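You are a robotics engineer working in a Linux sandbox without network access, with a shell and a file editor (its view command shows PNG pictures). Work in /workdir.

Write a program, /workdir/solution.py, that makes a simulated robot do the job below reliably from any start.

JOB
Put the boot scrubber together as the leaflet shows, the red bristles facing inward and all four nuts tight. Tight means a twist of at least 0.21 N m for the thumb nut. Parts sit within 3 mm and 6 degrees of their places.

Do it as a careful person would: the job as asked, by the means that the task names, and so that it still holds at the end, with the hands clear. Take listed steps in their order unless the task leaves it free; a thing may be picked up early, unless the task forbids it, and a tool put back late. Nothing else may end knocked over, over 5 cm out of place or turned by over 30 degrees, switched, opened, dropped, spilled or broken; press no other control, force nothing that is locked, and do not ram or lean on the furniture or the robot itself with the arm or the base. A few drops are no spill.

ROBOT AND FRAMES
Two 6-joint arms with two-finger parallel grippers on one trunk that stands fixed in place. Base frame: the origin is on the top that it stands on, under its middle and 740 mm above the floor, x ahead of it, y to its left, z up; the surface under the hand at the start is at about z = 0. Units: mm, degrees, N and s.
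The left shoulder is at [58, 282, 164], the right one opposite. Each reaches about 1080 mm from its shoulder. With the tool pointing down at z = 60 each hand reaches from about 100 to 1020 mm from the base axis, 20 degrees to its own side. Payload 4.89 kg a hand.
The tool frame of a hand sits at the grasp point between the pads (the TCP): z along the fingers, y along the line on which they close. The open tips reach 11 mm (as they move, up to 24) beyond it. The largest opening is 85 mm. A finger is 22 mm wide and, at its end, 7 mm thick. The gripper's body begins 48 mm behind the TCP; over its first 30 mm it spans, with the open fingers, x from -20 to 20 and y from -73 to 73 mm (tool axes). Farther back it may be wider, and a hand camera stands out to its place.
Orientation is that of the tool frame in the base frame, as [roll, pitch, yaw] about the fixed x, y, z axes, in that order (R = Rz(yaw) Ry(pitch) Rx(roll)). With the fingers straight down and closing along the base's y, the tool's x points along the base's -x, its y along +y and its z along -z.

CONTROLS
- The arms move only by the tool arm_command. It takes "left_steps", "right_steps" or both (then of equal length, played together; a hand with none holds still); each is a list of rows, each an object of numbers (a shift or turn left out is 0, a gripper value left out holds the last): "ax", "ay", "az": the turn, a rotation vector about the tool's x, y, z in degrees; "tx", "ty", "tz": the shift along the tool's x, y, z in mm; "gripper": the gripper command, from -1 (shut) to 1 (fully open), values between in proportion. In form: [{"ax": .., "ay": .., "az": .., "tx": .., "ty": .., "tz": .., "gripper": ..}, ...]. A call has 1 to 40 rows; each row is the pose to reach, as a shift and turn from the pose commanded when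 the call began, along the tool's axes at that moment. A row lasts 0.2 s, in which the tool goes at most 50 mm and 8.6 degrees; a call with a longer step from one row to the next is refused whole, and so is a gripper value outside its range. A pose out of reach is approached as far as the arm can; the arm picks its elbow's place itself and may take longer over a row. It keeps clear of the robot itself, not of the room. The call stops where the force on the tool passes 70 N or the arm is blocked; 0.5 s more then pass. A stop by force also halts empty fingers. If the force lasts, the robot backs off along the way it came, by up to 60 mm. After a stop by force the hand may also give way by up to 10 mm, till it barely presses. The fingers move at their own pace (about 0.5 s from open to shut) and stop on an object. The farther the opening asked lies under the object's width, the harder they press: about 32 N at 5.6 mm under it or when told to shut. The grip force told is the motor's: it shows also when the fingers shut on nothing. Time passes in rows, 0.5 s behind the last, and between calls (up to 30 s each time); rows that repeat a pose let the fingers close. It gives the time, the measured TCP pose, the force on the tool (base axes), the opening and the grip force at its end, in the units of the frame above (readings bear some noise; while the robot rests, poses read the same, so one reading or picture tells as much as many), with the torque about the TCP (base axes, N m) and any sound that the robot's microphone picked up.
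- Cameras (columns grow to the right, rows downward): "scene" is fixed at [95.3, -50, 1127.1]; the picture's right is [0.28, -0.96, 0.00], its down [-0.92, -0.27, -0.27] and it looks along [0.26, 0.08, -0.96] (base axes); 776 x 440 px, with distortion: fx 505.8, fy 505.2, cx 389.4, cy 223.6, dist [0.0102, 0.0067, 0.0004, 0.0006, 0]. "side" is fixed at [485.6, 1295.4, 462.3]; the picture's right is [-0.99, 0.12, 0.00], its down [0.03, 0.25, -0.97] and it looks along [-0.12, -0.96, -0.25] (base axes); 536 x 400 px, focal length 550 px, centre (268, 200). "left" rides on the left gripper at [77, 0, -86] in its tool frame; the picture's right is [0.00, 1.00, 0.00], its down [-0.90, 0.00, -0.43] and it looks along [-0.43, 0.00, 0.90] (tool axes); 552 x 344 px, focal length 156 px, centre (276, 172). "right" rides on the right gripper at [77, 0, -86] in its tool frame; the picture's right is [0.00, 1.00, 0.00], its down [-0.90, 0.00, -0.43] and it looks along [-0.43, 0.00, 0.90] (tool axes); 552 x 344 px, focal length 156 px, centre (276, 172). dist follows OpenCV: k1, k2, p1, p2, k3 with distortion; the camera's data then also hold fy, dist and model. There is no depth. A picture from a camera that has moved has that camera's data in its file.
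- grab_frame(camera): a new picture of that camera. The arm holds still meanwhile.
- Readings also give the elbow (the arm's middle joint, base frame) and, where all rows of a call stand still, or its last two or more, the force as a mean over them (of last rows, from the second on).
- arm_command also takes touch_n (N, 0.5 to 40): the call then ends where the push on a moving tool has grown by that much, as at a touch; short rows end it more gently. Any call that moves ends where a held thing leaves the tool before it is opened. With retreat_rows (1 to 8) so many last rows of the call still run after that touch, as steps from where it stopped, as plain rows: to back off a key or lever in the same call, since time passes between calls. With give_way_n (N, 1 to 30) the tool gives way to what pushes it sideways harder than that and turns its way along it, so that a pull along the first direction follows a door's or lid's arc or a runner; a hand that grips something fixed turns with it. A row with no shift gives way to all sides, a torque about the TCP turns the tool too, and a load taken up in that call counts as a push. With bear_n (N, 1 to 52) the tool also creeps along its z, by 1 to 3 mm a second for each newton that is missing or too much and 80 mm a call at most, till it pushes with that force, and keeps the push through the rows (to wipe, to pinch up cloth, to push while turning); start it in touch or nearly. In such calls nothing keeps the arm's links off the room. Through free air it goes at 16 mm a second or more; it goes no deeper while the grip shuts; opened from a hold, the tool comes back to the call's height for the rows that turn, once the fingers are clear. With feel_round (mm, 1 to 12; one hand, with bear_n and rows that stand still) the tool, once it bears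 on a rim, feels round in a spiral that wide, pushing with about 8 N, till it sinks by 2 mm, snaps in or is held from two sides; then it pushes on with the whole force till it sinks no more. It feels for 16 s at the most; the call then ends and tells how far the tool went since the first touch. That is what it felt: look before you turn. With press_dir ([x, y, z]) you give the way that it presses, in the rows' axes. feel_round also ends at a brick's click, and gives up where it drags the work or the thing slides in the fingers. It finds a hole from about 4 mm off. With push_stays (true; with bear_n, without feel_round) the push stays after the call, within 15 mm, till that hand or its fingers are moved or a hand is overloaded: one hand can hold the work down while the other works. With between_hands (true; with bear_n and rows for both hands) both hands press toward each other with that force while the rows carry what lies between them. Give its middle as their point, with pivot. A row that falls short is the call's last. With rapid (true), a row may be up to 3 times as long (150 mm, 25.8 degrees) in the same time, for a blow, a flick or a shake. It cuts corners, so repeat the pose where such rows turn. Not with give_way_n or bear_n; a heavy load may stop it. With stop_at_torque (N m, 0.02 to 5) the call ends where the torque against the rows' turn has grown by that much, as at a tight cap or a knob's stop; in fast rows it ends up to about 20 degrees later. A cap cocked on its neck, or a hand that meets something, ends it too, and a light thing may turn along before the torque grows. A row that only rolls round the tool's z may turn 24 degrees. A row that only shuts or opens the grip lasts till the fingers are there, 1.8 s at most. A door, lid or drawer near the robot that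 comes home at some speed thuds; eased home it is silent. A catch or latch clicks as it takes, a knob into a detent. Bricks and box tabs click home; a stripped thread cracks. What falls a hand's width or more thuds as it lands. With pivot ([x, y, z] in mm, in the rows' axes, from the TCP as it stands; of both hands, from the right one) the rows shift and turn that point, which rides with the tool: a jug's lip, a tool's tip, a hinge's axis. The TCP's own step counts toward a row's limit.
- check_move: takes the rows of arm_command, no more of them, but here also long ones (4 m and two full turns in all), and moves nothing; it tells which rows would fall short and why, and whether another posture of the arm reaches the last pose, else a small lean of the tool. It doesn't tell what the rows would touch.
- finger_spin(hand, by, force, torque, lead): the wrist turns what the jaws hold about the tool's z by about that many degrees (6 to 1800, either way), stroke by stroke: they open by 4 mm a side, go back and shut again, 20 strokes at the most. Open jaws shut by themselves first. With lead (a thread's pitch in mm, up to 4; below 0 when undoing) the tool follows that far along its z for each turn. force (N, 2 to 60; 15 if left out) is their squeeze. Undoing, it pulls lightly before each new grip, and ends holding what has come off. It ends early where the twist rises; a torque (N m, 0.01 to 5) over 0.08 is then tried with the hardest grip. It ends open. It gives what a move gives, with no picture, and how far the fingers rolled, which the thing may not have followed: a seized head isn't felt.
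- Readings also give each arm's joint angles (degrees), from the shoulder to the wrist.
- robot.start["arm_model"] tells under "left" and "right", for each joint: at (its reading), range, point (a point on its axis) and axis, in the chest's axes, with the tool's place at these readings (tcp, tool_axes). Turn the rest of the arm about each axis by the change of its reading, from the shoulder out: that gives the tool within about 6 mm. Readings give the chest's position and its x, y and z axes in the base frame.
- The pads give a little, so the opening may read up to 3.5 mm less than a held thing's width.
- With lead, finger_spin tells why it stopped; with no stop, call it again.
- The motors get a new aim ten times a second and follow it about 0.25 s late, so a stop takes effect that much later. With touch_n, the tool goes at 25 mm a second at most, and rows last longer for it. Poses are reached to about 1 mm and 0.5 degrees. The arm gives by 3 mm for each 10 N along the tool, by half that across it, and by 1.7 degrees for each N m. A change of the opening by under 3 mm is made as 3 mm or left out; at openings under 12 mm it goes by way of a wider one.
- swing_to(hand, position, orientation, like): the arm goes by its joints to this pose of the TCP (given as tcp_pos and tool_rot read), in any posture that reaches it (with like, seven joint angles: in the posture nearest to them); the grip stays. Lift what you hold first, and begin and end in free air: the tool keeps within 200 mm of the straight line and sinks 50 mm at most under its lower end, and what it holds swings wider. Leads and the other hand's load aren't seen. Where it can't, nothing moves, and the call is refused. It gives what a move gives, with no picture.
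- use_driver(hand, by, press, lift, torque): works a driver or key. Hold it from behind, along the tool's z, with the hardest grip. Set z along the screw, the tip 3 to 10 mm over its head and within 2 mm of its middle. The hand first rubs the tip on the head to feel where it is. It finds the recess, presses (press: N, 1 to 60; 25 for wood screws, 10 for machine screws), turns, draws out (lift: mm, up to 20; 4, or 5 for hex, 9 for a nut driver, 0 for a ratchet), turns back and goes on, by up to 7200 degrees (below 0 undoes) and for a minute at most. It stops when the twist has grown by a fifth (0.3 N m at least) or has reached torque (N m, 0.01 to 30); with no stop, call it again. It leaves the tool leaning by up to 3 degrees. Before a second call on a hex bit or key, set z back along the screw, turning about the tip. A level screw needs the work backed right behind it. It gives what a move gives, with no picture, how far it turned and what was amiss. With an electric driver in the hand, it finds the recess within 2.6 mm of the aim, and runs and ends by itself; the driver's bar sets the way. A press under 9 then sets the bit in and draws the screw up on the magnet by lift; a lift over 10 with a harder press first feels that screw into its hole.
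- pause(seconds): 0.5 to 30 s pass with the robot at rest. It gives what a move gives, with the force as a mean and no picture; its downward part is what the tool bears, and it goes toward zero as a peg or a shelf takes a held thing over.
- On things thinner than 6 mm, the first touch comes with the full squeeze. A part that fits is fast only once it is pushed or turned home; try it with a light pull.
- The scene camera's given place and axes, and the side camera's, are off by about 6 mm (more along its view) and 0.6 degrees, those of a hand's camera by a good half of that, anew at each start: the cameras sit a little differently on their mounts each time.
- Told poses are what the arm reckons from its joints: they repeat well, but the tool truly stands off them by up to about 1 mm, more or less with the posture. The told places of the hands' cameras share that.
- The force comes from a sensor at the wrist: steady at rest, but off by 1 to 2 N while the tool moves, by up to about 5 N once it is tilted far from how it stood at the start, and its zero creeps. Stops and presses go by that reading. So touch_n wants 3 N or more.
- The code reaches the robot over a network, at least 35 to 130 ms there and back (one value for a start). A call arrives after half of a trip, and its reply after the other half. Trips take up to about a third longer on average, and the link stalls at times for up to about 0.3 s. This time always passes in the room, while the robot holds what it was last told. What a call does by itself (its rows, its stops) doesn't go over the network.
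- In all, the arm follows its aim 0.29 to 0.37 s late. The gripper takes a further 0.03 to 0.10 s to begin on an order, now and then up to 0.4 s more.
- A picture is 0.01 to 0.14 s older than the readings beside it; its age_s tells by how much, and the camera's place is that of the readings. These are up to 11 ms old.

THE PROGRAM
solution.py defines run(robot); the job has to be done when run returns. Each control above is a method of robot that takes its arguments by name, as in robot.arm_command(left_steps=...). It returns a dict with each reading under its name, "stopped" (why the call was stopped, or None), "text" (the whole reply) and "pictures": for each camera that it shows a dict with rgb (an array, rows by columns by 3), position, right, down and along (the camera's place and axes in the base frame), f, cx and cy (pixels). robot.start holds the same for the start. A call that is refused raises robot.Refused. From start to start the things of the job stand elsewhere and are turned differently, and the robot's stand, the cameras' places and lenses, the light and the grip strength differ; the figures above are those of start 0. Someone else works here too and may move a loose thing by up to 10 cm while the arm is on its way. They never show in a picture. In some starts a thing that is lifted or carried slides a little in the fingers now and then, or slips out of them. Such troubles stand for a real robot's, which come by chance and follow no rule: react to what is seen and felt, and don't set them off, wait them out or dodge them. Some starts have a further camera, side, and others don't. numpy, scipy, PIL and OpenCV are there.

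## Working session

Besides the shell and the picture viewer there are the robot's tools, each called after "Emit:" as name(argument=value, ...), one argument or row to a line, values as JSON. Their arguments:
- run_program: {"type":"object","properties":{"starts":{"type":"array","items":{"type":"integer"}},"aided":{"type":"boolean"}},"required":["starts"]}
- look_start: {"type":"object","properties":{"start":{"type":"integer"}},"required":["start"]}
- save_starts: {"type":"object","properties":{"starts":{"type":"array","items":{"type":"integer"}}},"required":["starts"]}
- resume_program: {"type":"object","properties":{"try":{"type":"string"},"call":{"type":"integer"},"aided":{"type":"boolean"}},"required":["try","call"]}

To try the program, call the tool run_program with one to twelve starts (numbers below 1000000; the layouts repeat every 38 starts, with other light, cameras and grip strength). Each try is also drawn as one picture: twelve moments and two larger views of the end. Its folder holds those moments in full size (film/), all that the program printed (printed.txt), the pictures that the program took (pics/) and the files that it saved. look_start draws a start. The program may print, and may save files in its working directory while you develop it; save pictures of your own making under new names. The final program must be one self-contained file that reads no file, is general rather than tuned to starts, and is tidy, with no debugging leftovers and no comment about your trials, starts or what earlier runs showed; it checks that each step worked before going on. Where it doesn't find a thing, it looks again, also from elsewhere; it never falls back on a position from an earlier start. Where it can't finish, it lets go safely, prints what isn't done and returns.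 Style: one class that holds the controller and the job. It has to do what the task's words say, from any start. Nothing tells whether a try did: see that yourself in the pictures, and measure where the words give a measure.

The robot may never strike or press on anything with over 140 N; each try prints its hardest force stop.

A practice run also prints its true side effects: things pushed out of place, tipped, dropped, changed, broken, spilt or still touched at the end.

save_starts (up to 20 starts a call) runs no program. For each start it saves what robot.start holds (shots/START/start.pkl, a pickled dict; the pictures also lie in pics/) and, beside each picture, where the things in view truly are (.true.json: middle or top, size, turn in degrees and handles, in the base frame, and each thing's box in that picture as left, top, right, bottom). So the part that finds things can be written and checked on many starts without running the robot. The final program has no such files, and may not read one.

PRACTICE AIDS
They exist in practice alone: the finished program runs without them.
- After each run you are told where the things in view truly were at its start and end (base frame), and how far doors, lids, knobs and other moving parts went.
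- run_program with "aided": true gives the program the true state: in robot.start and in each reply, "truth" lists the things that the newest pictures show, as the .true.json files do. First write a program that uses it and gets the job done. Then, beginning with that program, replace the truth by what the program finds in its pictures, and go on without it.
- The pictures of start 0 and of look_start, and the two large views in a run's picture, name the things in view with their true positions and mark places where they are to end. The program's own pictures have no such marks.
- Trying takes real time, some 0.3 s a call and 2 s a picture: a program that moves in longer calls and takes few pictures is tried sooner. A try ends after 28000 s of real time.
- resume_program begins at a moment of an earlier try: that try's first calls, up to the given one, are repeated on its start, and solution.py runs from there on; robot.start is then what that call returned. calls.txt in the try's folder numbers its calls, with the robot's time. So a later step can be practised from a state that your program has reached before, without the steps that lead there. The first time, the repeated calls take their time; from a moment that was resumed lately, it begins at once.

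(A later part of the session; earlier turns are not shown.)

```bash
cd /workdir && cat src/f_job.py
```

```text
    # ---------------------------------------------------------------- handling the parts

    def choose(self, kind, seat, failures):
        """The hand and part that promise most, and the heading to come with; what has fallen goes first."""
        options = []
        for part, hand in itertools.product(self.loose, SIDE):
            across = part.pose[1, 3] * SIDE[hand]
            if part.kind == kind and across > -260:
                grasp = next(self.grasps(hand, part, seat), Record(merit=-30, state=np.zeros(6)))
                worth = (grasp.merit + 400 * min(part.score, CLEAR) + 200 * part.stray + min(across, 0) / 4
                         - abs(self.state[hand][1]) / 25
                         - 70 * sum(hand == side and apart(part.pose, pose) < 20 for side, pose in failures))
                options.append((worth, hand, part, grasp.state[3]))
        if not options:
            raise RuntimeError(f"a {kind} was not found")
        return max(options, key=lambda option: option[0])[1:]

    def drag(self, hand, point, shift, force, part=None):
        """Presses the shut fingertips on a thing at the point and slides it along by the shift."""
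        states = backed([[*point, heading, lean, 0] for heading in range(-180, 181, 20) for lean in (0, -25, 25)], tip_reach(0))
        shift = np.r_[shift, 0, 0, 0]
        passed = [raised(states, 70)] + [raised(states + share * shift, 12) for share in (0, 0.5, 1)[:3 if part else 1]]
        room = np.min([np.minimum(self.arm_room(hand, s, 0), self.hand_room(hand, s, 0, skip=part)) for s in passed], axis=0)
        merit = np.minimum(room, 15) - np.abs(states[:, 4]) / 3 - np.abs(states[:, 3] - self.state[hand][3]) / 100
        for i in np.argsort(-merit)[:6]:
            if room[i] > 0 and self.travel(hand, raised(states[i], 70), 0.0, [states[i], states[i] + shift]):
                if not self.feel_toward(hand, raised(states[i], -15), 4.0):
                    self.move(hand, self.state[hand] + shift, step=4.0, bear_n=force)
                    self.state[hand] = self.measured_state(hand)
                self.move(hand, raised(self.state[hand], 70), step=20.0)
                return

    def make_room(self):
        """Slides the base away from a shoulder that would strike a stud as it turns."""
        for hand in SIDE:
            base = self.base[hand]
            away = min(apply(base, [(x, y, 0) for x, y in STUDS]) - SHOULDER * [1, SIDE[hand], 0], key=norm)
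            if norm(away) < SHOULDER_SWEEP - 15:
                shift = unit(away) * (SHOULDER_SWEEP - norm(away))
                self.drag(hand, apply(base, [0, -5, BASE_TOP]), shift, 25)
                self.base = dict.fromkeys(SIDE, frame(*shift) @ base)

    def pick(self, hand, part, seat, doubt):
        """Takes the part and lifts it. With doubt, a last look makes sure that it still lies there."""
        grasp = next((grasp for grasp in self.grasps(hand, part, seat)
                      if self.travel(hand, backed(grasp.state, 75), grasp.opening, [grasp.state])), None)
        if grasp is None:
            return False
        view = self.look(hand)
        if doubt and not self.shows(hand, view, part.rest.model, part.pose, 3.5, part.rest.period > 1):
            return False
        if not (self.move(hand, backed(grasp.state, 45)) and self.feel_toward(hand, grasp.state, 8.0)):
            self.move(hand, backed(grasp.state, 75))
            return False
        miss = np.linalg.inv(tool_frame(self.measured_state(hand))) @ tool_frame(grasp.state)
        held = frame(miss[0, 3], 0, miss[2, 3], pitch=np.degrees(miss[0, 2])) @ grasp.held
        self.grip(hand, 0)
        load = self.load[hand] = Record(kind=part.kind, rest=part.rest, gripped=held, held=held, direct=grasp.direct)
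        if not self.holds(hand):
            self.let_go(hand)
            return False
        view = self.look(hand)
        load.imprint = imprint(view, placed(MODELS[part.kind], view.tool @ held))
        self.forget(part)
        if part.kind == "mud plate" and part.rest.upright:
            self.holder = part.pose @ frame(z=-HOLDER_FLOOR)
        if self.move(hand, raised(self.state[hand], 20), step=15.0):
            self.move(hand, backed(self.state[hand], 50))
        return True

    def follow_load(self, hand):
        """Looks how far the load has slid in the fingers; the plate, seen edge on, doesn't show it."""
        load, view = self.load[hand], self.look(hand)
        if self.holds(hand) and load.kind != "mud plate":
            load.held = slip(view, load.imprint, KIT[load.kind].round) @ load.gripped
        return view

    def set_aside(self, hand):
        """Stands the load on a free part of the bench, the right way up if the grasp allows."""
        load = self.load[hand]
        for release in load.rest.releases:
            states = self.aside_states(hand, *release)
            for state in states[:3] + states[3:40:7]:
                if self.holds(hand) and self.travel(hand, raised(state, 70), onward=[state, backed(state, 75)]):
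                    self.settle(hand)
                    if self.move(hand, raised(state, SAG + 5)):
                        self.feel_toward(hand, raised(state, -4), 5.0)
                    if self.holds(hand):
                        self.move(hand, raised(self.state[hand], 1.5))
                        pose = tool_frame(self.state[hand]) @ load.held
                        self.let_go(hand)
                        self.loose.append(Record(kind=load.kind, rest=load.rest, pose=pose, score=0.0, stray=False))
                        return self.inspect(hand, self.loose[-1], self.state[hand][3]) is not None
        return False

    def hand_over(self, giver):
        """Passes the plate, which the giver holds by its edges, to the other hand; tells which hand has it then."""
        load, taker = self.load[giver], other_hand(giver)
        slide = np.linalg.inv(load.held)[0, 3]
        options = []
        for x, roll in itertools.product((330, 270), (45, -45)):
            for offer in holding_states(frame(x, 0, 170, roll=roll), load.held, 15):
                plate = upright(load.kind, tool_frame(offer) @ load.held)
                inward, down = -tool_axes(offer)[1:, 2] * [SIDE[giver], 1]
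                for take in grasp_states(plate, slides=[slide - np.copysign(55, slide)]) if min(inward, down) > 0.5 else []:
                    room = min(check(hand, state[None], 52)[0] for check in (self.arm_room, self.hand_room)
                               for hand, state in ((giver, offer), (taker, take)))
                    options.append((min(room, 40) + 20 * inward, room, offer, take, plate))
        for _, room, offer, take, plate in sorted(options, key=lambda option: -option[0])[:6]:
            if not (room > 10 and self.holds(giver) and self.travel(giver, offer)
                    and self.travel(taker, backed(take, 75), 25.0, [take])):
                continue
            self.settle(taker)
            held = np.linalg.inv(tool_frame(take)) @ plate.pose
            take[:3] += (self.measured_state(giver) - offer)[:3]
            if self.feel_toward(taker, take, 4.0):
                self.grip(taker, 0)
                self.load[taker] = Record(kind=load.kind, rest=plate.rest, held=held, direct=True)
                if self.holds(taker):
                    self.let_go(giver)
                    return taker
                self.let_go(taker)
            self.move(taker, backed(take, 75))
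            self.park(taker)
        return giver

    def proudness(self, hand, seat):
        """How far the load is above the seat."""
        return (tool_frame(self.measured_state(hand)) @ self.load[hand].held)[2, 3] - seat[2]

    def lower_in(self, hand, seat, reach):
        """Lowers the load into the seat below, feeling round so far if it catches; tells whether it went home."""
        load, spec = self.load[hand], KIT[self.load[hand].kind]
        states = holding_states(self.base[hand] @ frame(*seat), load.held, spec.period)
        home = states[np.abs(states[:, 3] - self.state[hand][3]).argmin()]
        self.move(hand, raised(home, spec.entry + SAG - seat[2]), step=10.0)
        self.feel_toward(hand, raised(home, -8))
        if self.holds(hand) and self.proudness(hand, seat) > 2.5:
            self.call("arm_command", **{hand + "_steps": [{}] * 3}, bear_n=10, feel_round=reach)
            self.state[hand] = self.measured_state(hand)
            if self.proudness(hand, seat) > 2.5:
                self.feel_toward(hand, raised(self.state[hand], home[2] - 8 - self.state[hand][2]))
                self.follow_load(hand)
        if self.holds(hand) and -6 < self.proudness(hand, seat) < spec.proud:
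            return True
        self.move(hand, raised(self.state[hand], spec.entry + HOVER - seat[2] - self.proudness(hand, seat)), step=10.0)
        return False

    def insert(self, hand, seat):
        """Carries the load to the seat, puts it in and lets go; tells whether it is seen to sit there."""
        load, spec = self.load[hand], KIT[self.load[hand].kind]
        for reach in (4, 6, 9):
            if not any(self.holds(hand) and self.travel(hand, raised(state, spec.entry + HOVER - seat[2]), onward=[state])
                       for state in self.seat_states(hand, load.kind, seat, load.held)[:8]):
                return False
            if not self.base_stayed(hand, self.follow_load(hand)):
                before = self.base[hand]
                self.locate_base(hand)
                self.base[other_hand(hand)] = self.base[hand] @ np.linalg.inv(before) @ self.base[other_hand(hand)]
            elif self.holds(hand) and self.lower_in(hand, seat, reach):
                self.let_go(hand, back=45.0)
                pose = self.base[hand] @ frame(*seat)
                return self.shows(hand, self.look(hand), MODELS[load.kind], pose, 6.0, not spec.round)
        return False

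    def tighten(self, hand, seat):
        """Spins the nut that rests on the stud down until it is tight."""
        held = np.linalg.inv(tool_frame(grasp_states(upright("thumb nut", frame()))[0]))
        state = next((state for state in self.seat_states(hand, "thumb nut", seat, held)[:8]
                      if self.travel(hand, raised(state, 40), 49.0, [state])), None)
        if state is None:
            return False
        self.settle(hand)
        self.move(hand, raised(state, 20))
        turned, tight = 0.0, False
        while not tight and turned < 4500:
            if not self.move(hand, raised(state, -min(turned / 360 * NUT_PITCH, NUT_RUN)), step=8.0):
                break
            reply = self.call("finger_spin", hand=hand, by=1800, force=15, torque=NUT_TORQUE, lead=NUT_PITCH)
            self.state[hand] = self.measured_state(hand)
            turned += max(reply["fingers rolled"], 300)
            tight = "rose to the torque" in str(reply["stopped"])
        self.move(hand, raised(self.state[hand], 45), step=15.0)
        return tight and turned > 0.7 * 360 * NUT_RUN / NUT_PITCH

    def fit(self, kind, seat):
        """Fills the seat with a part of the kind, whatever slips or is moved on the way."""
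        failures = []
        for _ in range(14):
            self.search(kind)
            hand, part, heading = self.choose(kind, seat, failures)
            seen = self.inspect(hand, part, heading)
            tried = seen and any(apart(seen.pose, pose) < 3 for _, pose in failures)
            if not (seen and self.pick(hand, seen, seat, doubt=not tried)):
                failures.append((hand, (seen or part).pose))
                if tried:
                    shift = self.free_direction(hand, seen)
                    self.drag(hand, middle_of(seen) + UP * seen.rest.size[2] / 2, shift, 6, seen)
                    seen.pose = frame(*shift) @ seen.pose
                continue
            if kind == "mud plate" and not seen.rest.upright:
                hand = self.hand_over(hand)
            if self.load[hand].direct and self.insert(hand, seat) and (kind != "thumb nut" or self.tighten(hand, seat)):
                self.fitted.append((kind, seat if kind != "thumb nut" else np.subtract(seat, [0, 0, NUT_RUN, 0])))
                return
            if self.holds(hand) and self.set_aside(hand):
                continue
            if self.holds(hand):
                raise RuntimeError(f"there is no place to set the {kind} down")
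            self.load[hand], self.vacant = None, []
            self.plan_search(self.state[hand][:3])
            self.search(kind, views=1)
        raise RuntimeError(f"a {kind} would not go into its place")

    # ---------------------------------------------------------------- the job

    def run(self):
        try:
            self.get_bearings()
            self.make_room()
            for hand in ("right", "left"):
                self.survey(hand)
            for kind, spec in KIT.items():
                self.plan_search(np.mean([part.pose[:3, 3] for part in self.loose if part.kind == kind] or [UP], axis=0))
                for seat in spec.seats:
                    self.fit(kind, seat)
        except (RuntimeError, self.robot.Refused) as trouble:
            missing = ", ".join(f"{self.needed(kind)} x {kind}" for kind in KIT if self.needed(kind))
            print(f"Stopped: {trouble}. Not fitted: {missing}.")
        for hand in sorted(SIDE, key=lambda side: self.load[side] is None):
            if self.holds(hand):
                self.set_aside(hand)
            self.park(hand)


def run(robot):
    BootScrubberJob(robot).run()
```

```bash
cd /workdir && cat src/c_class.py src/d_plan.py
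```

```text
class BootScrubberJob:
    def __init__(self, robot):
        self.robot = robot
        self.reading = dict(robot.start)
        self.state = {hand: self.measured_state(hand) for hand in SIDE}
        self.load = dict.fromkeys(SIDE)
        self.mount = {hand: np.zeros(6) for hand in SIDE}
        self.base = {}
        self.leaflet = self.holder = None
        self.loose, self.fitted, self.vacant, self.unsearched = [], [], [], []
        self.knocks = 0

    # ---------------------------------------------------------------- driving the arms

    def call(self, control, **arguments):
        reply = getattr(self.robot, control)(**arguments)
        self.reading.update(reply)
        self.knocks += any(words in str(reply.get("stopped")) for words in ("passed its limit", "was blocked"))
        return reply

    def measured_state(self, hand):
        state = state_of(frame(*self.reading[hand + "_tcp_pos"], *self.reading[hand + "_tool_rot"][::-1]))
        joints = self.reading[hand + "_joint angles"]
        unwound = SIDE[hand] * (joints[6] - joints[0])
        state[3] = unwound + wrap(state[3] - unwound)
        return state

    def width(self, hand):
        return self.reading[hand + "_gripper_width"]

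    def holds(self, hand):
        """Whether the fingers are still as far apart as their load is wide."""
        load = self.load[hand]
        return load is not None and 0.75 * load.rest.width - 2 < self.width(hand) < load.rest.width + 5

    def rows(self, hand, states):
        start, axes = self.state[hand], tool_axes(self.state[hand])
        shifts = (states[:, :3] - start[:3]) @ axes
        turns = Rotation.from_matrix(axes.T @ tool_axes(states)).as_rotvec(degrees=True)
        for before, turn in zip(turns, turns[1:]):
            turn[:] = min(turn, turn - 360 * unit(turn), key=lambda same: norm(same - before))
        return [dict(zip(("tx", "ty", "tz", "ax", "ay", "az"), row)) for row in np.c_[shifts, turns].tolist()]

    def move(self, hand, goal, step=45.0, opening=None, **options):
        """Goes straight to the goal; tells whether it got there."""
        states = sampled([self.state[hand], goal], step, 8.0)
        for batch in np.array_split(states, len(states) // (21 if step > 10 else 40) + 1):
            rows = self.rows(hand, batch)
            if opening is not None:
                rows[0]["gripper"] = 2 * opening / WIDE_OPEN - 1
            reply = self.call("arm_command", **{hand + "_steps": rows}, **options)
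            reached = self.measured_state(hand)
            if reply["stopped"] or np.abs(reached - batch[-1]).max() > 6:
                self.state[hand] = reached
                return False
            self.state[hand] = batch[-1]
        return True

    def feel_toward(self, hand, goal, force=6.0):
        """Goes slowly and stops at a touch; tells whether it got to the goal without one."""
        return self.move(hand, goal, step=4.5, touch_n=force)

    def settle(self, hand):
        self.call("pause", seconds=0.5)
        self.state[hand] = self.measured_state(hand)

    def grip(self, hand, opening):
        self.call("arm_command", **{hand + "_steps": [{"gripper": 2 * opening / WIDE_OPEN - 1}]})

    def let_go(self, hand, spare=7.0, back=75.0):
        self.grip(hand, max(self.load[hand].rest.width, self.width(hand)) + spare)
        self.load[hand] = None
        self.move(hand, backed(self.state[hand], back), step=15.0)

    # ---------------------------------------------------------------- keeping clear

    def arm_room(self, hand, states, opening, load=None):
        """By how much each state keeps clear of the joints' ends and of the robot itself."""
        arm = arm_links(hand, states)
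        half = opening / 2
        balls = [(0, 0, z, 44) for z in (-90, -130, -170)] + [(0, 0, -255, 34), (86, 0, -100, 11)]
        balls += [(0, side * y, z, 17) for side in (-1, 1) for y, z in ((half - 1, 2), (half + 11, -28), (half / 2 + 36, -67))]
        balls = np.r_[balls, load_balls(load) - [0, 0, 0, 10]]
        points = np.r_[carried(states, balls) * [1, SIDE[hand], 1], [arm.knee, arm.knee - 145 * arm.inward]]
        radii = np.r_[balls[:, 3], 47, 54][:, None]
        gaps = [(segment_distance(points, a, b) - radii).min(0) - r for a, b, r in arm.trunk]
        return np.minimum(np.min(gaps, axis=0) - 15, 2 * arm.slack)

    def obstacles(self, hand, skip=None):
        """Boxes (frame of the underside, size, round or not) around everything on the bench."""
        boxes = [(part.pose, KIT[part.kind].size, KIT[part.kind].round) for part in self.loose if part is not skip]
        if self.base:
            base = self.base[hand]
            boxes += [(base @ frame(*seat), KIT[kind].size, KIT[kind].round) for kind, seat in self.fitted]
            boxes += [(base @ frame(x, y), (9, 9, STUD_TOP), True) for x, y in STUDS]
            boxes += [(base @ frame(y=-20.5), (250, 225, BASE_TOP), False), (base @ frame(y=-106), (152, 17, 36), False)]
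        holders = [part.pose @ frame(z=-HOLDER_FLOOR) for part in self.loose if part.kind == "mud plate" and part.rest.upright]
        for holder in holders + [self.holder] * (self.holder is not None):
            boxes += [(holder, (160, 40, HOLDER_FLOOR), False), (holder, (152, 16, 24), False)]
        if self.leaflet is not None:
            boxes += [(self.leaflet @ frame(pitch=LEAFLET_LEAN), (16, LEAFLET_SIZE[0] + 20, LEAFLET_SIZE[1] + 15), False),
                      (self.leaflet @ frame(x=135), (110, LEAFLET_SIZE[0], 150), False),
                      (frame(x=self.leaflet[0, 3] + 395), (400, 4000, 1500), False)]
        return boxes

    def clearance(self, hand, points, skip=None):
        """How far each point is from the nearest thing on the bench."""
        room = np.full(points.shape[:-1], 200.0)
        for pose, size, is_round in self.obstacles(hand, skip):
            half = np.array(size) / 2
            local = (points - pose[:3, 3]) @ pose[:3, :3] - half * UP
            beyond = np.abs(local) - half
            if is_round:
                beyond = np.stack([norm(local[..., :2]) - half[0], beyond[..., 2]], -1)
            room = np.minimum(room, norm(np.maximum(beyond, 0)) + np.minimum(beyond.max(-1), 0))
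        return room

    def hand_room(self, hand, states, opening, load=None, skip=None):
        """By how much the hand, its load, the wrist and the shoulder keep clear of the things."""
        arm, balls = arm_links(hand, states), np.r_[hand_balls(opening), load_balls(load)]
        joints = np.array([arm.knee, arm.knee - 145 * arm.inward, SHOULDER + 158 * arm.inward]) * [1, SIDE[hand], 1]
        room = self.clearance(hand, np.r_[carried(states, balls), joints], skip)
        return (room - np.r_[balls[:, 3], 60, 60, 52][:, None]).min(0)

    def routes(self, hand, goal, opening):
        """Simple ways to the goal that pass over the things; short ones that also clear the studs come first."""
        start, load = self.state[hand], self.load[hand]
        hubs = [None] + [mirrored([x, y, 0, 0, 0, 0], hand) for x, y in ((330, 200), (400, 420), (230, 130), (330, 650))]
        ways = [[start, goal]]
        for height, hub, rise, sink in itertools.product((0, 130, 160, 195, 260, 330), hubs, (1, 0), (1, 0)):
            height = height or max(start[2], goal[2])
            way = [start] + [raised(start, height - start[2])] * (rise * int(height > start[2] + 2))
            if hub is not None:
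                way.append(np.r_[hub[:2], height, (start[3] + goal[3]) / 2, 0, 0])
            ways.append(way + [raised(goal, height - goal[2])] * (sink * int(height > goal[2] + 2)) + [goal])
        ways = {np.array(way).tobytes(): way for way in ways}.values()
        low_ways = []
        for way in sorted(ways, key=effort):
            states = np.r_[[start], sampled(way, 10.0, 5.0)]
            away = [norm((states - end)[:, :2]) + np.abs(states - end)[:, 3:].sum(1) for end in (start, goal)]
            low = lowest(states, np.r_[hand_balls(opening), load_balls(load)])
            climb = np.minimum(low[0] + 3 * np.maximum(away[0] - 6, 0), low[-1] + 3 * np.maximum(away[1] - 6, 0)) - 1
            if (low < np.minimum(climb, OVER_PARTS + (SAG if load else 0))).any():
                continue
            room = self.arm_room(hand, states, opening, load)
            if room.min() < min(8, room[0] - 1, room[-1] - 1):
                continue
            room = self.hand_room(hand, states, opening, load)
            spare = np.minimum(min(room[0] - 2, 3) + 0.25 * away[0], min(room[-1] - 2, 3) + 0.25 * away[1])
            if (room < np.minimum(spare, 18)).any():
                continue
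            if norm((goal - start)[:2]) < 130 or (low >= np.minimum(climb, OVER_STUDS)).all():
                yield way
            else:
                low_ways.append(way)
        yield from low_ways

    def way_to(self, hand, goal, opening, onward=()):
        """The first route that the controller would follow, also on to the onward states; or None."""
        for way in itertools.islice(self.routes(hand, goal, max(self.width(hand), opening or 0)), 8):
            rows = self.rows(hand, sampled([*way, *onward], 150.0, 45.0))
            if "would fall short" not in self.robot.check_move(**{hand + "_steps": rows})["text"]:
                return way[1:]
        return None

    def travel(self, hand, goal, opening=None, onward=()):
        """Takes the hand to the goal with the other one out of the way; tells whether it got there."""
        if goal[1] * SIDE[hand] < PARK[1] and not self.load[other_hand(hand)]:
            self.park(other_hand(hand))
        way = self.way_to(hand, goal, opening, onward)
        care = {"step": 5.0, "touch_n": 15} if self.knocks else {}
        return way is not None and all(self.move(hand, state, opening=opening, **care) for state in way)

    def park(self, hand):
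        if self.state[hand][1] * SIDE[hand] < PARK[1] - 10:
            self.travel(hand, mirrored(PARK, hand))

    # ---------------------------------------------------------------- choosing grasps and places

    def rate_grasps(self, hand, part, states):
        """A merit for each way to take the part (below 0: not possible) and the opening to come with."""
        merit, openings = np.full(len(states), -1.0), np.zeros(len(states))
        for spare in (18, 12, 8):
            opening = part.rest.width + spare
            approach = [backed(states, by) for by in (0, 20, 45, 75)]
            arm = np.min([self.arm_room(hand, s, opening) for s in approach], axis=0)
            keep = np.flatnonzero((arm > 0) & (lowest(states, hand_balls(opening)) > 1))
            if not len(keep):
                continue
            room = np.min([self.hand_room(hand, s[keep], opening, skip=part) for s in approach], axis=0)
            value = 50 + 3 * np.minimum(room, 7) + 0.3 * np.minimum(room, 25) + np.minimum(arm[keep], 15) + 0.7 * spare
            better = (value > merit[keep]) & (room > 1)
            merit[keep[better]], openings[keep[better]] = value[better], opening
        return merit, openings

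    def seat_states(self, hand, kind, seat, held):
        """The tool states that put a part, held like this, into the seat; the best come first."""
        spec = KIT[kind]
        states = holding_states(self.base[hand] @ frame(*seat), held, spec.period)
        opening, turns = (50, (-70, -45, -20, 0, 20)) if kind == "thumb nut" else (spec.size[1] + 7, (0,))
        passed = [states + [0, 0, z, turn, 0, 0] for z in (0, spec.entry + HOVER - seat[2]) for turn in turns]
        arm = np.min([self.arm_room(hand, s, opening) for s in passed], axis=0)
        room = np.min([self.hand_room(hand, s, opening) for s in passed], axis=0)
        merit = 3 * np.minimum(room, 12) + np.minimum(arm, 25) - np.abs(states[:, 3] - self.state[hand][3]) / 30
        return [states[i] for i in np.argsort(-merit) if arm[i] > 0 and room[i] > -3]

    def grasps(self, hand, part, seat):
        """Ways to take the part: first those that serve to fit it, then those that serve to set it aside."""
        rest = part.rest
        standing = rest.upright and abs(floor_of(part)) < 0.01
        leans, slides = [-45, 45, *range(-50, 51, 10)], (0,) if KIT[part.kind].round else range(-57, 58, 19)
        for variety in [()] * int(standing) + [(leans, slides), (leans, slides, min(9, rest.size[2] - rest.tip - 9))]:
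            states, plain = grasp_states(part, *variety), not variety
            merit, openings = self.rate_grasps(hand, part, states)
            merit *= 1 - np.abs(np.abs(states[:, 4]) - rest.lean) / 160 - norm((states[:, :3] - middle_of(part))[:, :2]) / 800
            order = np.argsort(np.abs(states[:, 3] - self.state[hand][3]) / 30 - merit)
            offered = []
            for i in order[merit[order] > 0]:
                if len(offered) > 4 or any(norm(states[i] - state) < 18 for state in offered):
                    continue
                held = np.linalg.inv(tool_frame(states[i])) @ part.pose
                direct = plain or standing and part.kind == "mud plate"
                if not direct or self.seat_states(hand, part.kind, seat, held):
                    offered.append(states[i])
                    yield Record(state=states[i], opening=openings[i], held=held, direct=direct, merit=merit[i] + 100 * plain)

    def aside_states(self, hand, pitch, roll):
        """States that set the load down with this pitch and roll on a free part of the bench; the best come first."""
        load = self.load[hand]
        opening = load.rest.width + 7
        turns = holding_states(frame(pitch=pitch, roll=roll), load.held, 30)
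        under_part, under_hand = (lowest(turns[:1], balls)[0] for balls in (load_balls(load), hand_balls(opening)))
        if tool_axes(turns[0])[2, 2] > -0.35 or under_hand < under_part - 9:
            return []
        spots = np.array(list(itertools.product(range(170, 530, 25), range(-450, 451, 25), [10])), float)
        spots = spots[norm(np.abs(spots[:, :2]) - SHOULDER[:2]) > 290]
        free = self.clearance(hand, spots) - max(KIT[load.kind].size) / 2
        worth = np.minimum(free, 45) - norm(spots[:, :2] - self.state[hand][:2]) / 15
        best = np.argsort(-worth)[:24]
        states = np.concatenate([turns + [x, y, -min(under_part, under_hand - 1.5), 0, 0, 0] for x, y, _ in spots[best]])
        passed = [states, raised(states, 70), backed(states, 75)]
        arm = np.min([self.arm_room(hand, s, opening, load) for s in passed], axis=0)
        room = np.min([self.hand_room(hand, s, opening, load) for s in passed], axis=0)
        merit = (np.repeat(worth[best], len(turns)) + 2 * np.minimum(room, 30) + np.minimum(arm, 40)
                 - np.abs(states[:, 3] - self.state[hand][3]) / 20)
        return [states[i] for i in np.argsort(-merit) if arm[i] > 5 and room[i] > 8]

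    def free_direction(self, hand, part):
        """The shift along the bench that takes the part farthest from its neighbours and from the robot."""
        outline = apply(part.pose, load_balls(Record(kind=part.kind, held=np.eye(4)))[:, :3])
        shifts = np.array([frame(yaw=yaw)[:3, 0] * 70 for yaw in range(0, 360, 20)])
        passed = outline + np.linspace(shifts / 5, shifts, 5)[:, :, None]
        ends = middle_of(part) + shifts
        merit = (np.minimum(self.clearance(hand, passed, part).min(-1), 30).mean(0)
                 + np.minimum(norm(np.abs(ends[:, :2]) - SHOULDER[:2]), 280) / 5 - norm(ends[:, :2] - BENCH_MIDDLE) / 30)
        return shifts[merit.argmax()]

    def viewpoints(self, hand, point, heights, offsets, heading):
        """Upright states from which the camera has the point in clear view; the best come first.

        The camera is one of the heights above the point, which lies one of the offsets toward the fingers.
        """
        headings = wrap(heading) + np.arange(-360, 361, 15)
        options = np.array(list(itertools.product(range(len(heights)), range(len(offsets)), headings)))
        states = np.zeros((len(options), 6))
        states[:, 3] = options[:, 2]
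        axes = tool_axes(states)
        height, offset = (np.take(values, options[:, i].astype(int)) for i, values in enumerate((heights, offsets)))
        eye = point + height[:, None] * UP + offset[:, None] * axes[..., 0]
        states[:, :3] = eye - axes @ CAMERA
        good = ((self.arm_room(hand, states, WIDE_OPEN, self.load[hand]) > 10) & (states[:, 2] > OVER_PARTS + 11)
                & (self.hand_room(hand, states, WIDE_OPEN, self.load[hand]) > 15))
        sight = np.linspace(point, eye, 8) * [1, SIDE[hand], 1]
        for a, b, radius in arm_links(hand, states).trunk:
            good &= segment_distance(sight[1:], a, b).min(0) > radius + 12
        cost = (60 * options[:, 0] + 45 * options[:, 1] + np.abs(wrap(options[:, 2] - heading))
                + np.abs(options[:, 2] - heading) / 20)
        return [states[i] for i in np.argsort(cost) if good[i]]
```

```bash
cd /workdir && cat src/e_look.py src/z_dev.py src/x_drop.py plan.py ev.py
```

```text
    # ---------------------------------------------------------------- looking

    def assembly(self):
        """The base and what has been fitted to it, in the frame of the base."""
        return MODELS["base"] + [solid for kind, seat in self.fitted for solid in placed(MODELS[kind], frame(*seat))]

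    def backdrop(self):
        solids = [] if self.holder is None else placed(MODELS["holder"], self.holder)
        if self.leaflet is not None:
            solids += placed(MODELS["leaflet"], self.leaflet @ frame(pitch=LEAFLET_LEAN))
        return solids

    def scene(self, hand):
        return self.backdrop() + (placed(self.assembly(), self.base[hand]) if self.base else [])

    def view_of(self, hand, picture):
        body = [solid for side in SIDE for solid in arm_solids(side, self.state[side])]
        return make_view(picture, self.mount[hand], tool_frame(self.state[hand]), self.width(hand), body, self.scene(hand))

    def look(self, hand):
        self.settle(hand)
        return self.view_of(hand, self.call("grab_frame", camera=hand)["pictures"][hand])

    def look_from(self, hand, states):
        """A view from the first of the states that the hand gets to, or None."""
        for state in states[:3] + states[3:30:6]:
            if self.travel(hand, state, None if self.load[hand] else WIDE_OPEN):
                return self.look(hand)
        return None

    def get_bearings(self):
        """Finds the leaflet and, roughly, the base."""
        pictures = self.robot.start["pictures"]
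        views = [self.view_of(hand, pictures[camera]) for hand, camera in [*zip(SIDE, SIDE), ("left", "scene")]]
        for y, hand in itertools.product((330, 150, 0), SIDE):
            sureness, self.leaflet = find_leaflet(views)
            bases = [base for view in views for base in find_things(view, [BASE], self.backdrop(), BENCH_MIDDLE, 380, count=2)
                     if base.score > LIKELY]
            if bases:
                self.base = dict.fromkeys(SIDE, max(bases, key=lambda base: base.score).pose)
            if bases and sureness > FAINT:
                return
            self.leaflet = None
            view = self.look_from(hand, [mirrored([330, y, z, 0, 0, 0], hand) for z in (320, 380)])
            views += [view] if view else []
        raise RuntimeError("the base or the leaflet was not found")

    def locate_base(self, hand, mount=None):
        """Measures the base from all round; the mount of the hand's camera is measured too if it is given."""
        base = self.base[hand]
        view = self.look_from(hand, self.viewpoints(hand, base[:3, 3], (340, 400), (80, 140), self.state[hand][3]))
        found = find_things(view, [BASE], self.backdrop(), base[:3, 3], 160, count=2) if view else []
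        if found:
            base = self.base[hand] = max(found, key=lambda thing: thing.score).pose
        aims = [(turn, (0, 0, BASE_TOP), (260, 330, 400), (60, 20, 120)) for turn in (0, 180)]
        aims += [(-90 * np.sign(y), (x, y, STUD_TOP), (125, 160, 200, 250), (45, 0, 90)) for x, y in STUDS]
        views = [view]
        for turn, point, heights, offsets in sorted(aims, key=lambda aim: SIDE[hand] * wrap(yaw_of(base) + aim[0])):
            views.append(self.look_from(hand, self.viewpoints(hand, apply(base, point), heights, offsets, wrap(yaw_of(base) + turn))))
        views = [view for view in views if view]
        base = align(views, self.assembly(), base, sliding(base), self.backdrop(), (6, 5, 4, 3, 2, 1.4, 1, 1, 1), mount)
        scores = [likeness(view, placed(self.assembly(), base), self.backdrop()) for view in views]
        if len(views) < 3 or np.median(scores) < TRACE:
            raise RuntimeError("the base could not be measured")
        self.base[hand] = base

    def survey(self, hand):
        """Notes the parts on the hand's side of the bench."""
        views = [self.look_from(hand, [mirrored(raised(state, by), hand) for by in (0, 60)]) for state in LOOKOUTS]
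        self.locate_base(hand, self.mount[hand])
        for view in filter(None, views):
            self.review(hand, view, view.told[:3, 3], 340)

    def needed(self, kind):
        return len(KIT[kind].seats) - sum(kind == other for other, _ in self.fitted)

    def forget(self, part):
        self.loose = [other for other in self.loose if other is not part]

    def review(self, hand, view, middle, radius, wanted=None, on_base=False):
        """Brings the loose parts up to date with the view round the middle.

        The wanted kind is looked for in every way that it can lie, and if need be on top of the base.
        """
        def close(part):
            return norm(middle_of(part) - view.told[:3, 3]) < 230

        def credible(part):
            if close(part):
                return part.score > LIKELY
            return part.score > 0.48 and not any(part.kind == old.kind and apart(part.pose, old.pose) < 20 for old in self.vacant)

        rests = [rest for rest in RESTS if self.needed(rest.kind) and (rest.upright or rest.kind == wanted)]
        for part in self.loose:
            if (close(part) and norm((middle_of(part) - middle)[:2]) < radius - 20 and not part.stray
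                    and any(part.rest is rest for rest in rests) and in_sight(view, solids_of([part])) > 0.85):
                self.forget(part)
        scene, place = self.scene(hand), self.base[hand] @ np.linalg.inv(BASE.pose)
        found = find_things(view, rests, scene, middle, radius, count=radius // 55)
        if on_base and norm((place[:3, 3] - middle)[:2]) < radius + 120:
            floors = {BASE_TOP + 5} | {seat[2] + KIT[kind].size[2] for kind, seat in self.fitted if "brush" in kind}
            found += [part for part in find_things(view, [rest for rest in rests if rest.kind == wanted], scene,
                                                   place[:3, 3], 180, floors, count=3)
                      if (np.abs(apply(np.linalg.inv(place), middle_of(part))) < BASE.size / 2 + [20, 20, 200]).all()]
        self.loose = merged(view, self.loose, [part for part in found if credible(part) and part.pose[0, 3] < self.leaflet[0, 3] + 180])

    def plan_search(self, point):
        """Lists where to look next: at the point from two sides, then all over the bench."""
        point = point * [1, 1, 0]
        spots = sorted(SEARCH_SPOTS, key=lambda spot: norm(spot - point))
        self.unsearched = [(point, 0), (point, 150)] + [(spot, 0) for spot in spots]

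    def search(self, kind, views=0):
        """Looks on until enough parts of the kind are known, but at least so many times."""
        while self.unsearched and (views > 0 or sum(part.kind == kind for part in self.loose) < self.needed(kind)):
            point, turn = self.unsearched.pop(0)
            hand = max(SIDE, key=lambda side: SIDE[side] * (point[1] - self.state[side][1] / 5))
            view = self.look_from(hand, self.viewpoints(hand, point, (250, 320, 400), (30, 90, 170), self.state[hand][3] + turn))
            if view:
                known = [part for part in self.loose if not part.stray]
                self.review(hand, view, point, 240, kind, on_base=True)
                for part in self.loose:
                    part.stray = not any(part.rest is old.rest and apart(part.pose, old.pose) < 20 for old in known)
                views -= 1

    def inspect(self, hand, part, heading):
        """The part as a close look shows it, or None if it isn't there."""
        top = middle_of(part) + UP * part.rest.size[2] / 2
        view = self.look_from(hand, self.viewpoints(hand, top, (135, 175, 225, 300), (35, 0, 77, 120), heading))
        if view is None:
            return None
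        self.forget(part)
        self.review(hand, view, top, 170, part.kind, part.stray)
        again = [other for other in self.loose if other.kind == part.kind and norm((middle_of(other) - top)[:2]) < 35]
        if not again:
            self.vacant.append(part)
            self.plan_search(top)
            return None
        seen = min(again, key=lambda other: norm(middle_of(other) - top))
        seen.stray = part.stray
        if seen.stray:
            self.measure_tilt(hand, seen, view)
        return seen

    def measure_tilt(self, hand, part, view):
        """Finds out with a second view whether a fallen part lies on or against something."""
        other = self.look_from(hand, self.viewpoints(hand, middle_of(part), (160, 200, 250), (90, 50), self.state[hand][3] + 120))
        if other:
            scene = self.scene(hand) + solids_of([thing for thing in self.loose if thing is not part])
            pose = align([view, other], part.rest.model, part.pose, np.eye(6)[:5 if KIT[part.kind].round else 6], scene,
                         (5, 4, 4, 3, 3, 2, 2, 1.4, 1.4, 1, 1))
            level, tilted = (sum(likeness(each, placed(part.rest.model, p), scene) for each in (view, other)) for p in (part.pose, pose))
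            if tilted > level + 0.04 and (tilt_of(pose @ np.linalg.inv(part.pose)) > 8 or abs((pose - part.pose)[2, 3]) > 4):
                part.pose = pose

    def shows(self, hand, view, model, pose, within, turning=True):
        """Whether the view, as far as it can tell, agrees that the model is at the pose."""
        scene = self.scene(hand) + solids_of([part for part in self.loose if part.pose is not pose])
        if in_sight(view, placed(model, pose)) < 0.3:
            return True
        seen = align([view], model, pose, sliding(pose, turning), scene, (2, 2, 1.4, 1))
        return apart(seen, pose) < within and likeness(view, placed(model, seen), scene) > FAINT

    def base_stayed(self, hand, view):
        load, base = self.load[hand], self.base[hand]
        scene = self.backdrop() + solids_of(self.loose) + placed(MODELS[load.kind], view.tool @ load.held)
        seen = align([view], self.assembly(), base, sliding(base), scene, (6, 5, 4, 3, 2))
        return apart(seen, base) < 6 and likeness(view, placed(self.assembly(), seen), scene) > TRACE


import pickle,traceback,time,sys
LOG=[]
np.set_printoptions(suppress=True,linewidth=200,precision=1)
def log(*a):
    with open('dev.txt','a') as f: print(len(LOG),int(J.reading['time']),*a,file=f)
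def true_pose(t):
    k=t['name']; c=t['centre']
    if 'base' in k: return frame(c[0],c[1],0,t['yaw'])@frame(y=20.5)
    if k=='leaflet': return frame(c[0],c[1],0,t['yaw']+90)@frame(x=-96)
    return frame(c[0],c[1],t['foot_top_z'][0],t['yaw']-90*(k=='side brush'))
def brief(x):
    if isinstance(x,Record):
        if hasattr(x,'rest') and hasattr(x,'pose'): return f"<{x.kind[:3]}{[i for i,r in enumerate(RESTS+[BASE]) if r is x.rest][0]} {middle_of(x).round().astype(int)} {yaw_of(x.pose):.0f} {x.score:.2f}>"
        if hasattr(x,'state'): return f"<g {x.state.round()} {x.opening} {x.direct}>"
        return '<>'
    if isinstance(x,(list,tuple)): return '('+' '.join(brief(y) for y in x[:5])+')'
    if isinstance(x,np.ndarray): return str((np.r_[x[:3,3],yaw_of(x)] if x.ndim==2 else x).round(1))
    if isinstance(x,float): return f'{x:.2f}'
    return str(x)
LAST={}
_align,_likeness,_slip=align,likeness,slip
def align(views,model,pose,*a,**k):
    r=_align(views,model,pose,*a,**k); LAST['d']=apart(r,pose); return r
def likeness(*a):
    r=LAST['l']=_likeness(*a); return r
class Dev(BootScrubberJob):
    def call(self,control,**k):
        r=super().call(control,**k)
        if control=='grab_frame':
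            h=k['camera']; LOG.append(dict(tag=[f.name for f in traceback.extract_stack() if f.name not in('w','call','look','look_from')][-1],hand=h,pic={a:b for a,b in r['pictures'][h].items() if a!='rgb'},truth=r.get('truth'),state=self.state[h].copy(),states=dict(self.state),width=self.width(h),load=self.load[h] and dict(kind=self.load[h].kind,held=self.load[h].held),fitted=list(self.fitted),base=dict(self.base),mount=self.mount[h].copy(),leaflet=self.leaflet,holder=self.holder,png=cv2.imencode('.png',r['pictures'][h]['rgb'])[1],loose=[([i for i,q in enumerate(RESTS) if q is p.rest][0],p.pose,p.score) for p in self.loose]))
            return r
        x=[l for l in r['text'].split('\n') if l and 'joints allow' not in l and not l.startswith(('left_','right_','chest','time','stops so far'))]
        if x and not ('touch_n' in k and "row's line" in str(r['stopped']) and len(x)<3): log('TEXT',control,' | '.join(x)[:400])
        return r
    def move(self,hand,goal,**k):
        ok=super().move(hand,goal,**k)
        if not ok and 'touch_n' not in k: log('SHORT',(self.measured_state(hand)-goal).round(1),goal.round())
        return ok
    def way_to(self,hand,goal,*a):
        r=super().way_to(hand,goal,*a)
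        if r is None: log('NOWAY',hand,self.state[hand].round(),goal.round(),len(list(itertools.islice(self.routes(hand,goal,self.width(hand)),2))))
        return r
    def near_truth(self,kind,p):
        c=[t for t in self.reading.get('truth') or [] if t['name']==kind]
        if not c: return ''
        t=min(c,key=lambda t:norm(t['centre']-p)); return f"true {(t['centre']-p).round(1)} tilt {t['tilt']} yaw {t['yaw']}"
    def extra(self,name,a,r):
        if name=='measure_tilt': return f'tilt {tilt_of(a[1].pose):.0f}'
        if name=='inspect' and r: return self.near_truth(r.kind,middle_of(r))
        if name in('shows','base_stayed'): return f"d {LAST['d']:.1f} like {LAST['l']:.2f}"
        if name=='follow_load':
            L=self.load[a[0]]; m=L.held@np.linalg.inv(L.gripped)
            return f"slid {m[:3,3].round(1)} {tilt_of(m):.1f} w {self.width(a[0])} "+self.near_truth(L.kind,apply(r.tool@L.held,[0,0,KIT[L.kind].size[2]/2]))
        if name=='locate_base': return f"{brief(self.base[a[0]])} mount {self.mount[a[0]].round(2)} like {LAST['l']:.2f}"
        if name=='get_bearings': return brief(self.base['left'])+brief(self.leaflet)
        if name=='survey': return ' '.join(map(brief,self.loose))
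        if name=='pick': return f"{self.state[a[0]].round()} w {self.width(a[0])} direct {self.load[a[0]] and self.load[a[0]].direct}"
        if name=='lower_in': return f"proud {self.proudness(a[0],a[1]):.1f} force {self.reading[a[0]+'_force']}"
        return ''
    def review(self,hand,view,middle,radius,*a,**k):
        old=list(self.loose); t=time.process_time(); r=super().review(hand,view,middle,radius,*a,**k)
        same=lambda p,L: any(p.rest is q.rest and apart(p.pose,q.pose)<15 for q in L)
        log('review',radius,f'{time.process_time()-t:.1f}s','+',*[brief(p) for p in self.loose if not same(p,old)],'-',*[brief(p) for p in old if not same(p,self.loose)])
        return r
    if NOSPIN:
        def tighten(self,hand,seat): return True
def wrapm(name):
    f=getattr(Dev,name)
    def w(self,*a,**k):
        r=f(self,*a,**k); log(name.upper() if r is not None and r is not True and not r or (name=='inspect' and r is None) else name,*[brief(x) for x in a if not isinstance(x,list)],'->',brief(r),self.extra(name,a,r)); return r
    setattr(Dev,name,w)
for n in 'get_bearings locate_base survey inspect shows base_stayed pick follow_load set_aside lower_in insert tighten fit drag hand_over measure_tilt'.split():
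    if hasattr(Dev,n): wrapm(n)
def run(robot):
    global J
    J=Dev(robot)
    try: J.run()
    except Exception: log('CRASH',traceback.format_exc())
    log('END',len(J.fitted),'cpu',int(time.process_time()))
    pickle.dump(LOG,open('log.pkl','wb'))

# deliberate drops, to practise the recovery. PLAN: start's left hand x -> list of (index of the part, where)
_insert=Dev.insert
def insert(self,hand,seat):
    key=int(round(self.robot.start['left_tcp_pos'][0])); plan=PLAN.get(key,[]); rng=np.random.default_rng(key+len(self.fitted))
    if plan and plan[0][0]==len(self.fitted):
        where=plan.pop(0)[1]; L=self.load[hand]; s=self.state[hand].copy()
        if where=='base':
            s[:2]=apply(self.base[hand],[rng.uniform(-125,125),rng.uniform(-125,90),0])[:2]; s[2]+=65; s[3]=rng.uniform(-90,90); self.travel(hand,s)
        elif where=='free':
            s[:2]=self.aside_states(hand,0,0)[0][:2]; s[2]+=40; s[5]=8; self.travel(hand,s)
        else:
            s[2]-=15; s[5]=where; self.move(hand,s)
        self.grip(hand,L.rest.width+12); self.call('pause',seconds=1); log('DROPPED',L.kind,where,self.state[hand].round()); return False
    return _insert(self,hand,seat)
Dev.insert=insert
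import sys,pickle
P=eval(sys.argv[1]); K={int(round(pickle.load(open(f'shots/{s}/start.pkl','rb'))['left_tcp_pos'][0])):p for s,p in P.items()}; assert len(K)==len(P)
open('/tmp/plan.py','w').write(f'PLAN={K}\n'+open('src/x_drop.py').read()); print(list(P))
import sys,re,glob,os
# ev.py RUN [starts]: the unusual lines of each try's log; env N = most lines, FROM = first picture
fs=[f'/tmp/m{s}/dev.txt' for s in sys.argv[2:]] if sys.argv[1]=='m' else [f'runs/{sys.argv[1]}_start{s}/dev.txt' for s in sys.argv[2:]] or sorted(glob.glob(f'runs/{sys.argv[1]}_*/dev.txt'))
for f in fs:
    print('==',f.split('/')[-2]); n=0; last=None
    for l in open(f):
        l=re.sub(r"(left|right) joints allow[^\]]*\]|the commanded pose is now the measured one|TEXT arm_command|stopped in row|spacer |thumb ",lambda m:'TEXT' if 'TEXT' in m[0] else '',l)
        l=' '.join(l.split()); w=l.split()
        if len(w)<5 and 'TEXT' in l or "row's line" in l: continue
        if len(w)<3 or not w[0].isdigit(): print(l[:160]); continue
        odd=(w[2].isupper() or w[2] in('set_aside','drag','hand_over') or os.environ.get('ALL')) and 'TEXT finger_spin' not in l and int(w[0])>=int(os.environ.get('FROM',0))
        if odd and ((n<int(os.environ.get('N',10)) and w[:3]!=last) or w[2]=='END'):
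            l=re.sub(r'\(-?\d+ -?\d+ [\d.]+ -?\d+\)',lambda m:'('+','.join(m[0][1:].split()[:2])+')',l)
            for a,b in (('. ',' '),('.]',']'),('[ ','['),('-0 ','0 '),('-0]','0]'),(' 0 0]',']'),(' -> False',''),('right','R'),('left','L')): l=l.replace(a,b)
            print(l[:int(os.environ.get('W',130))]); n+=1; last=w[:3]
```

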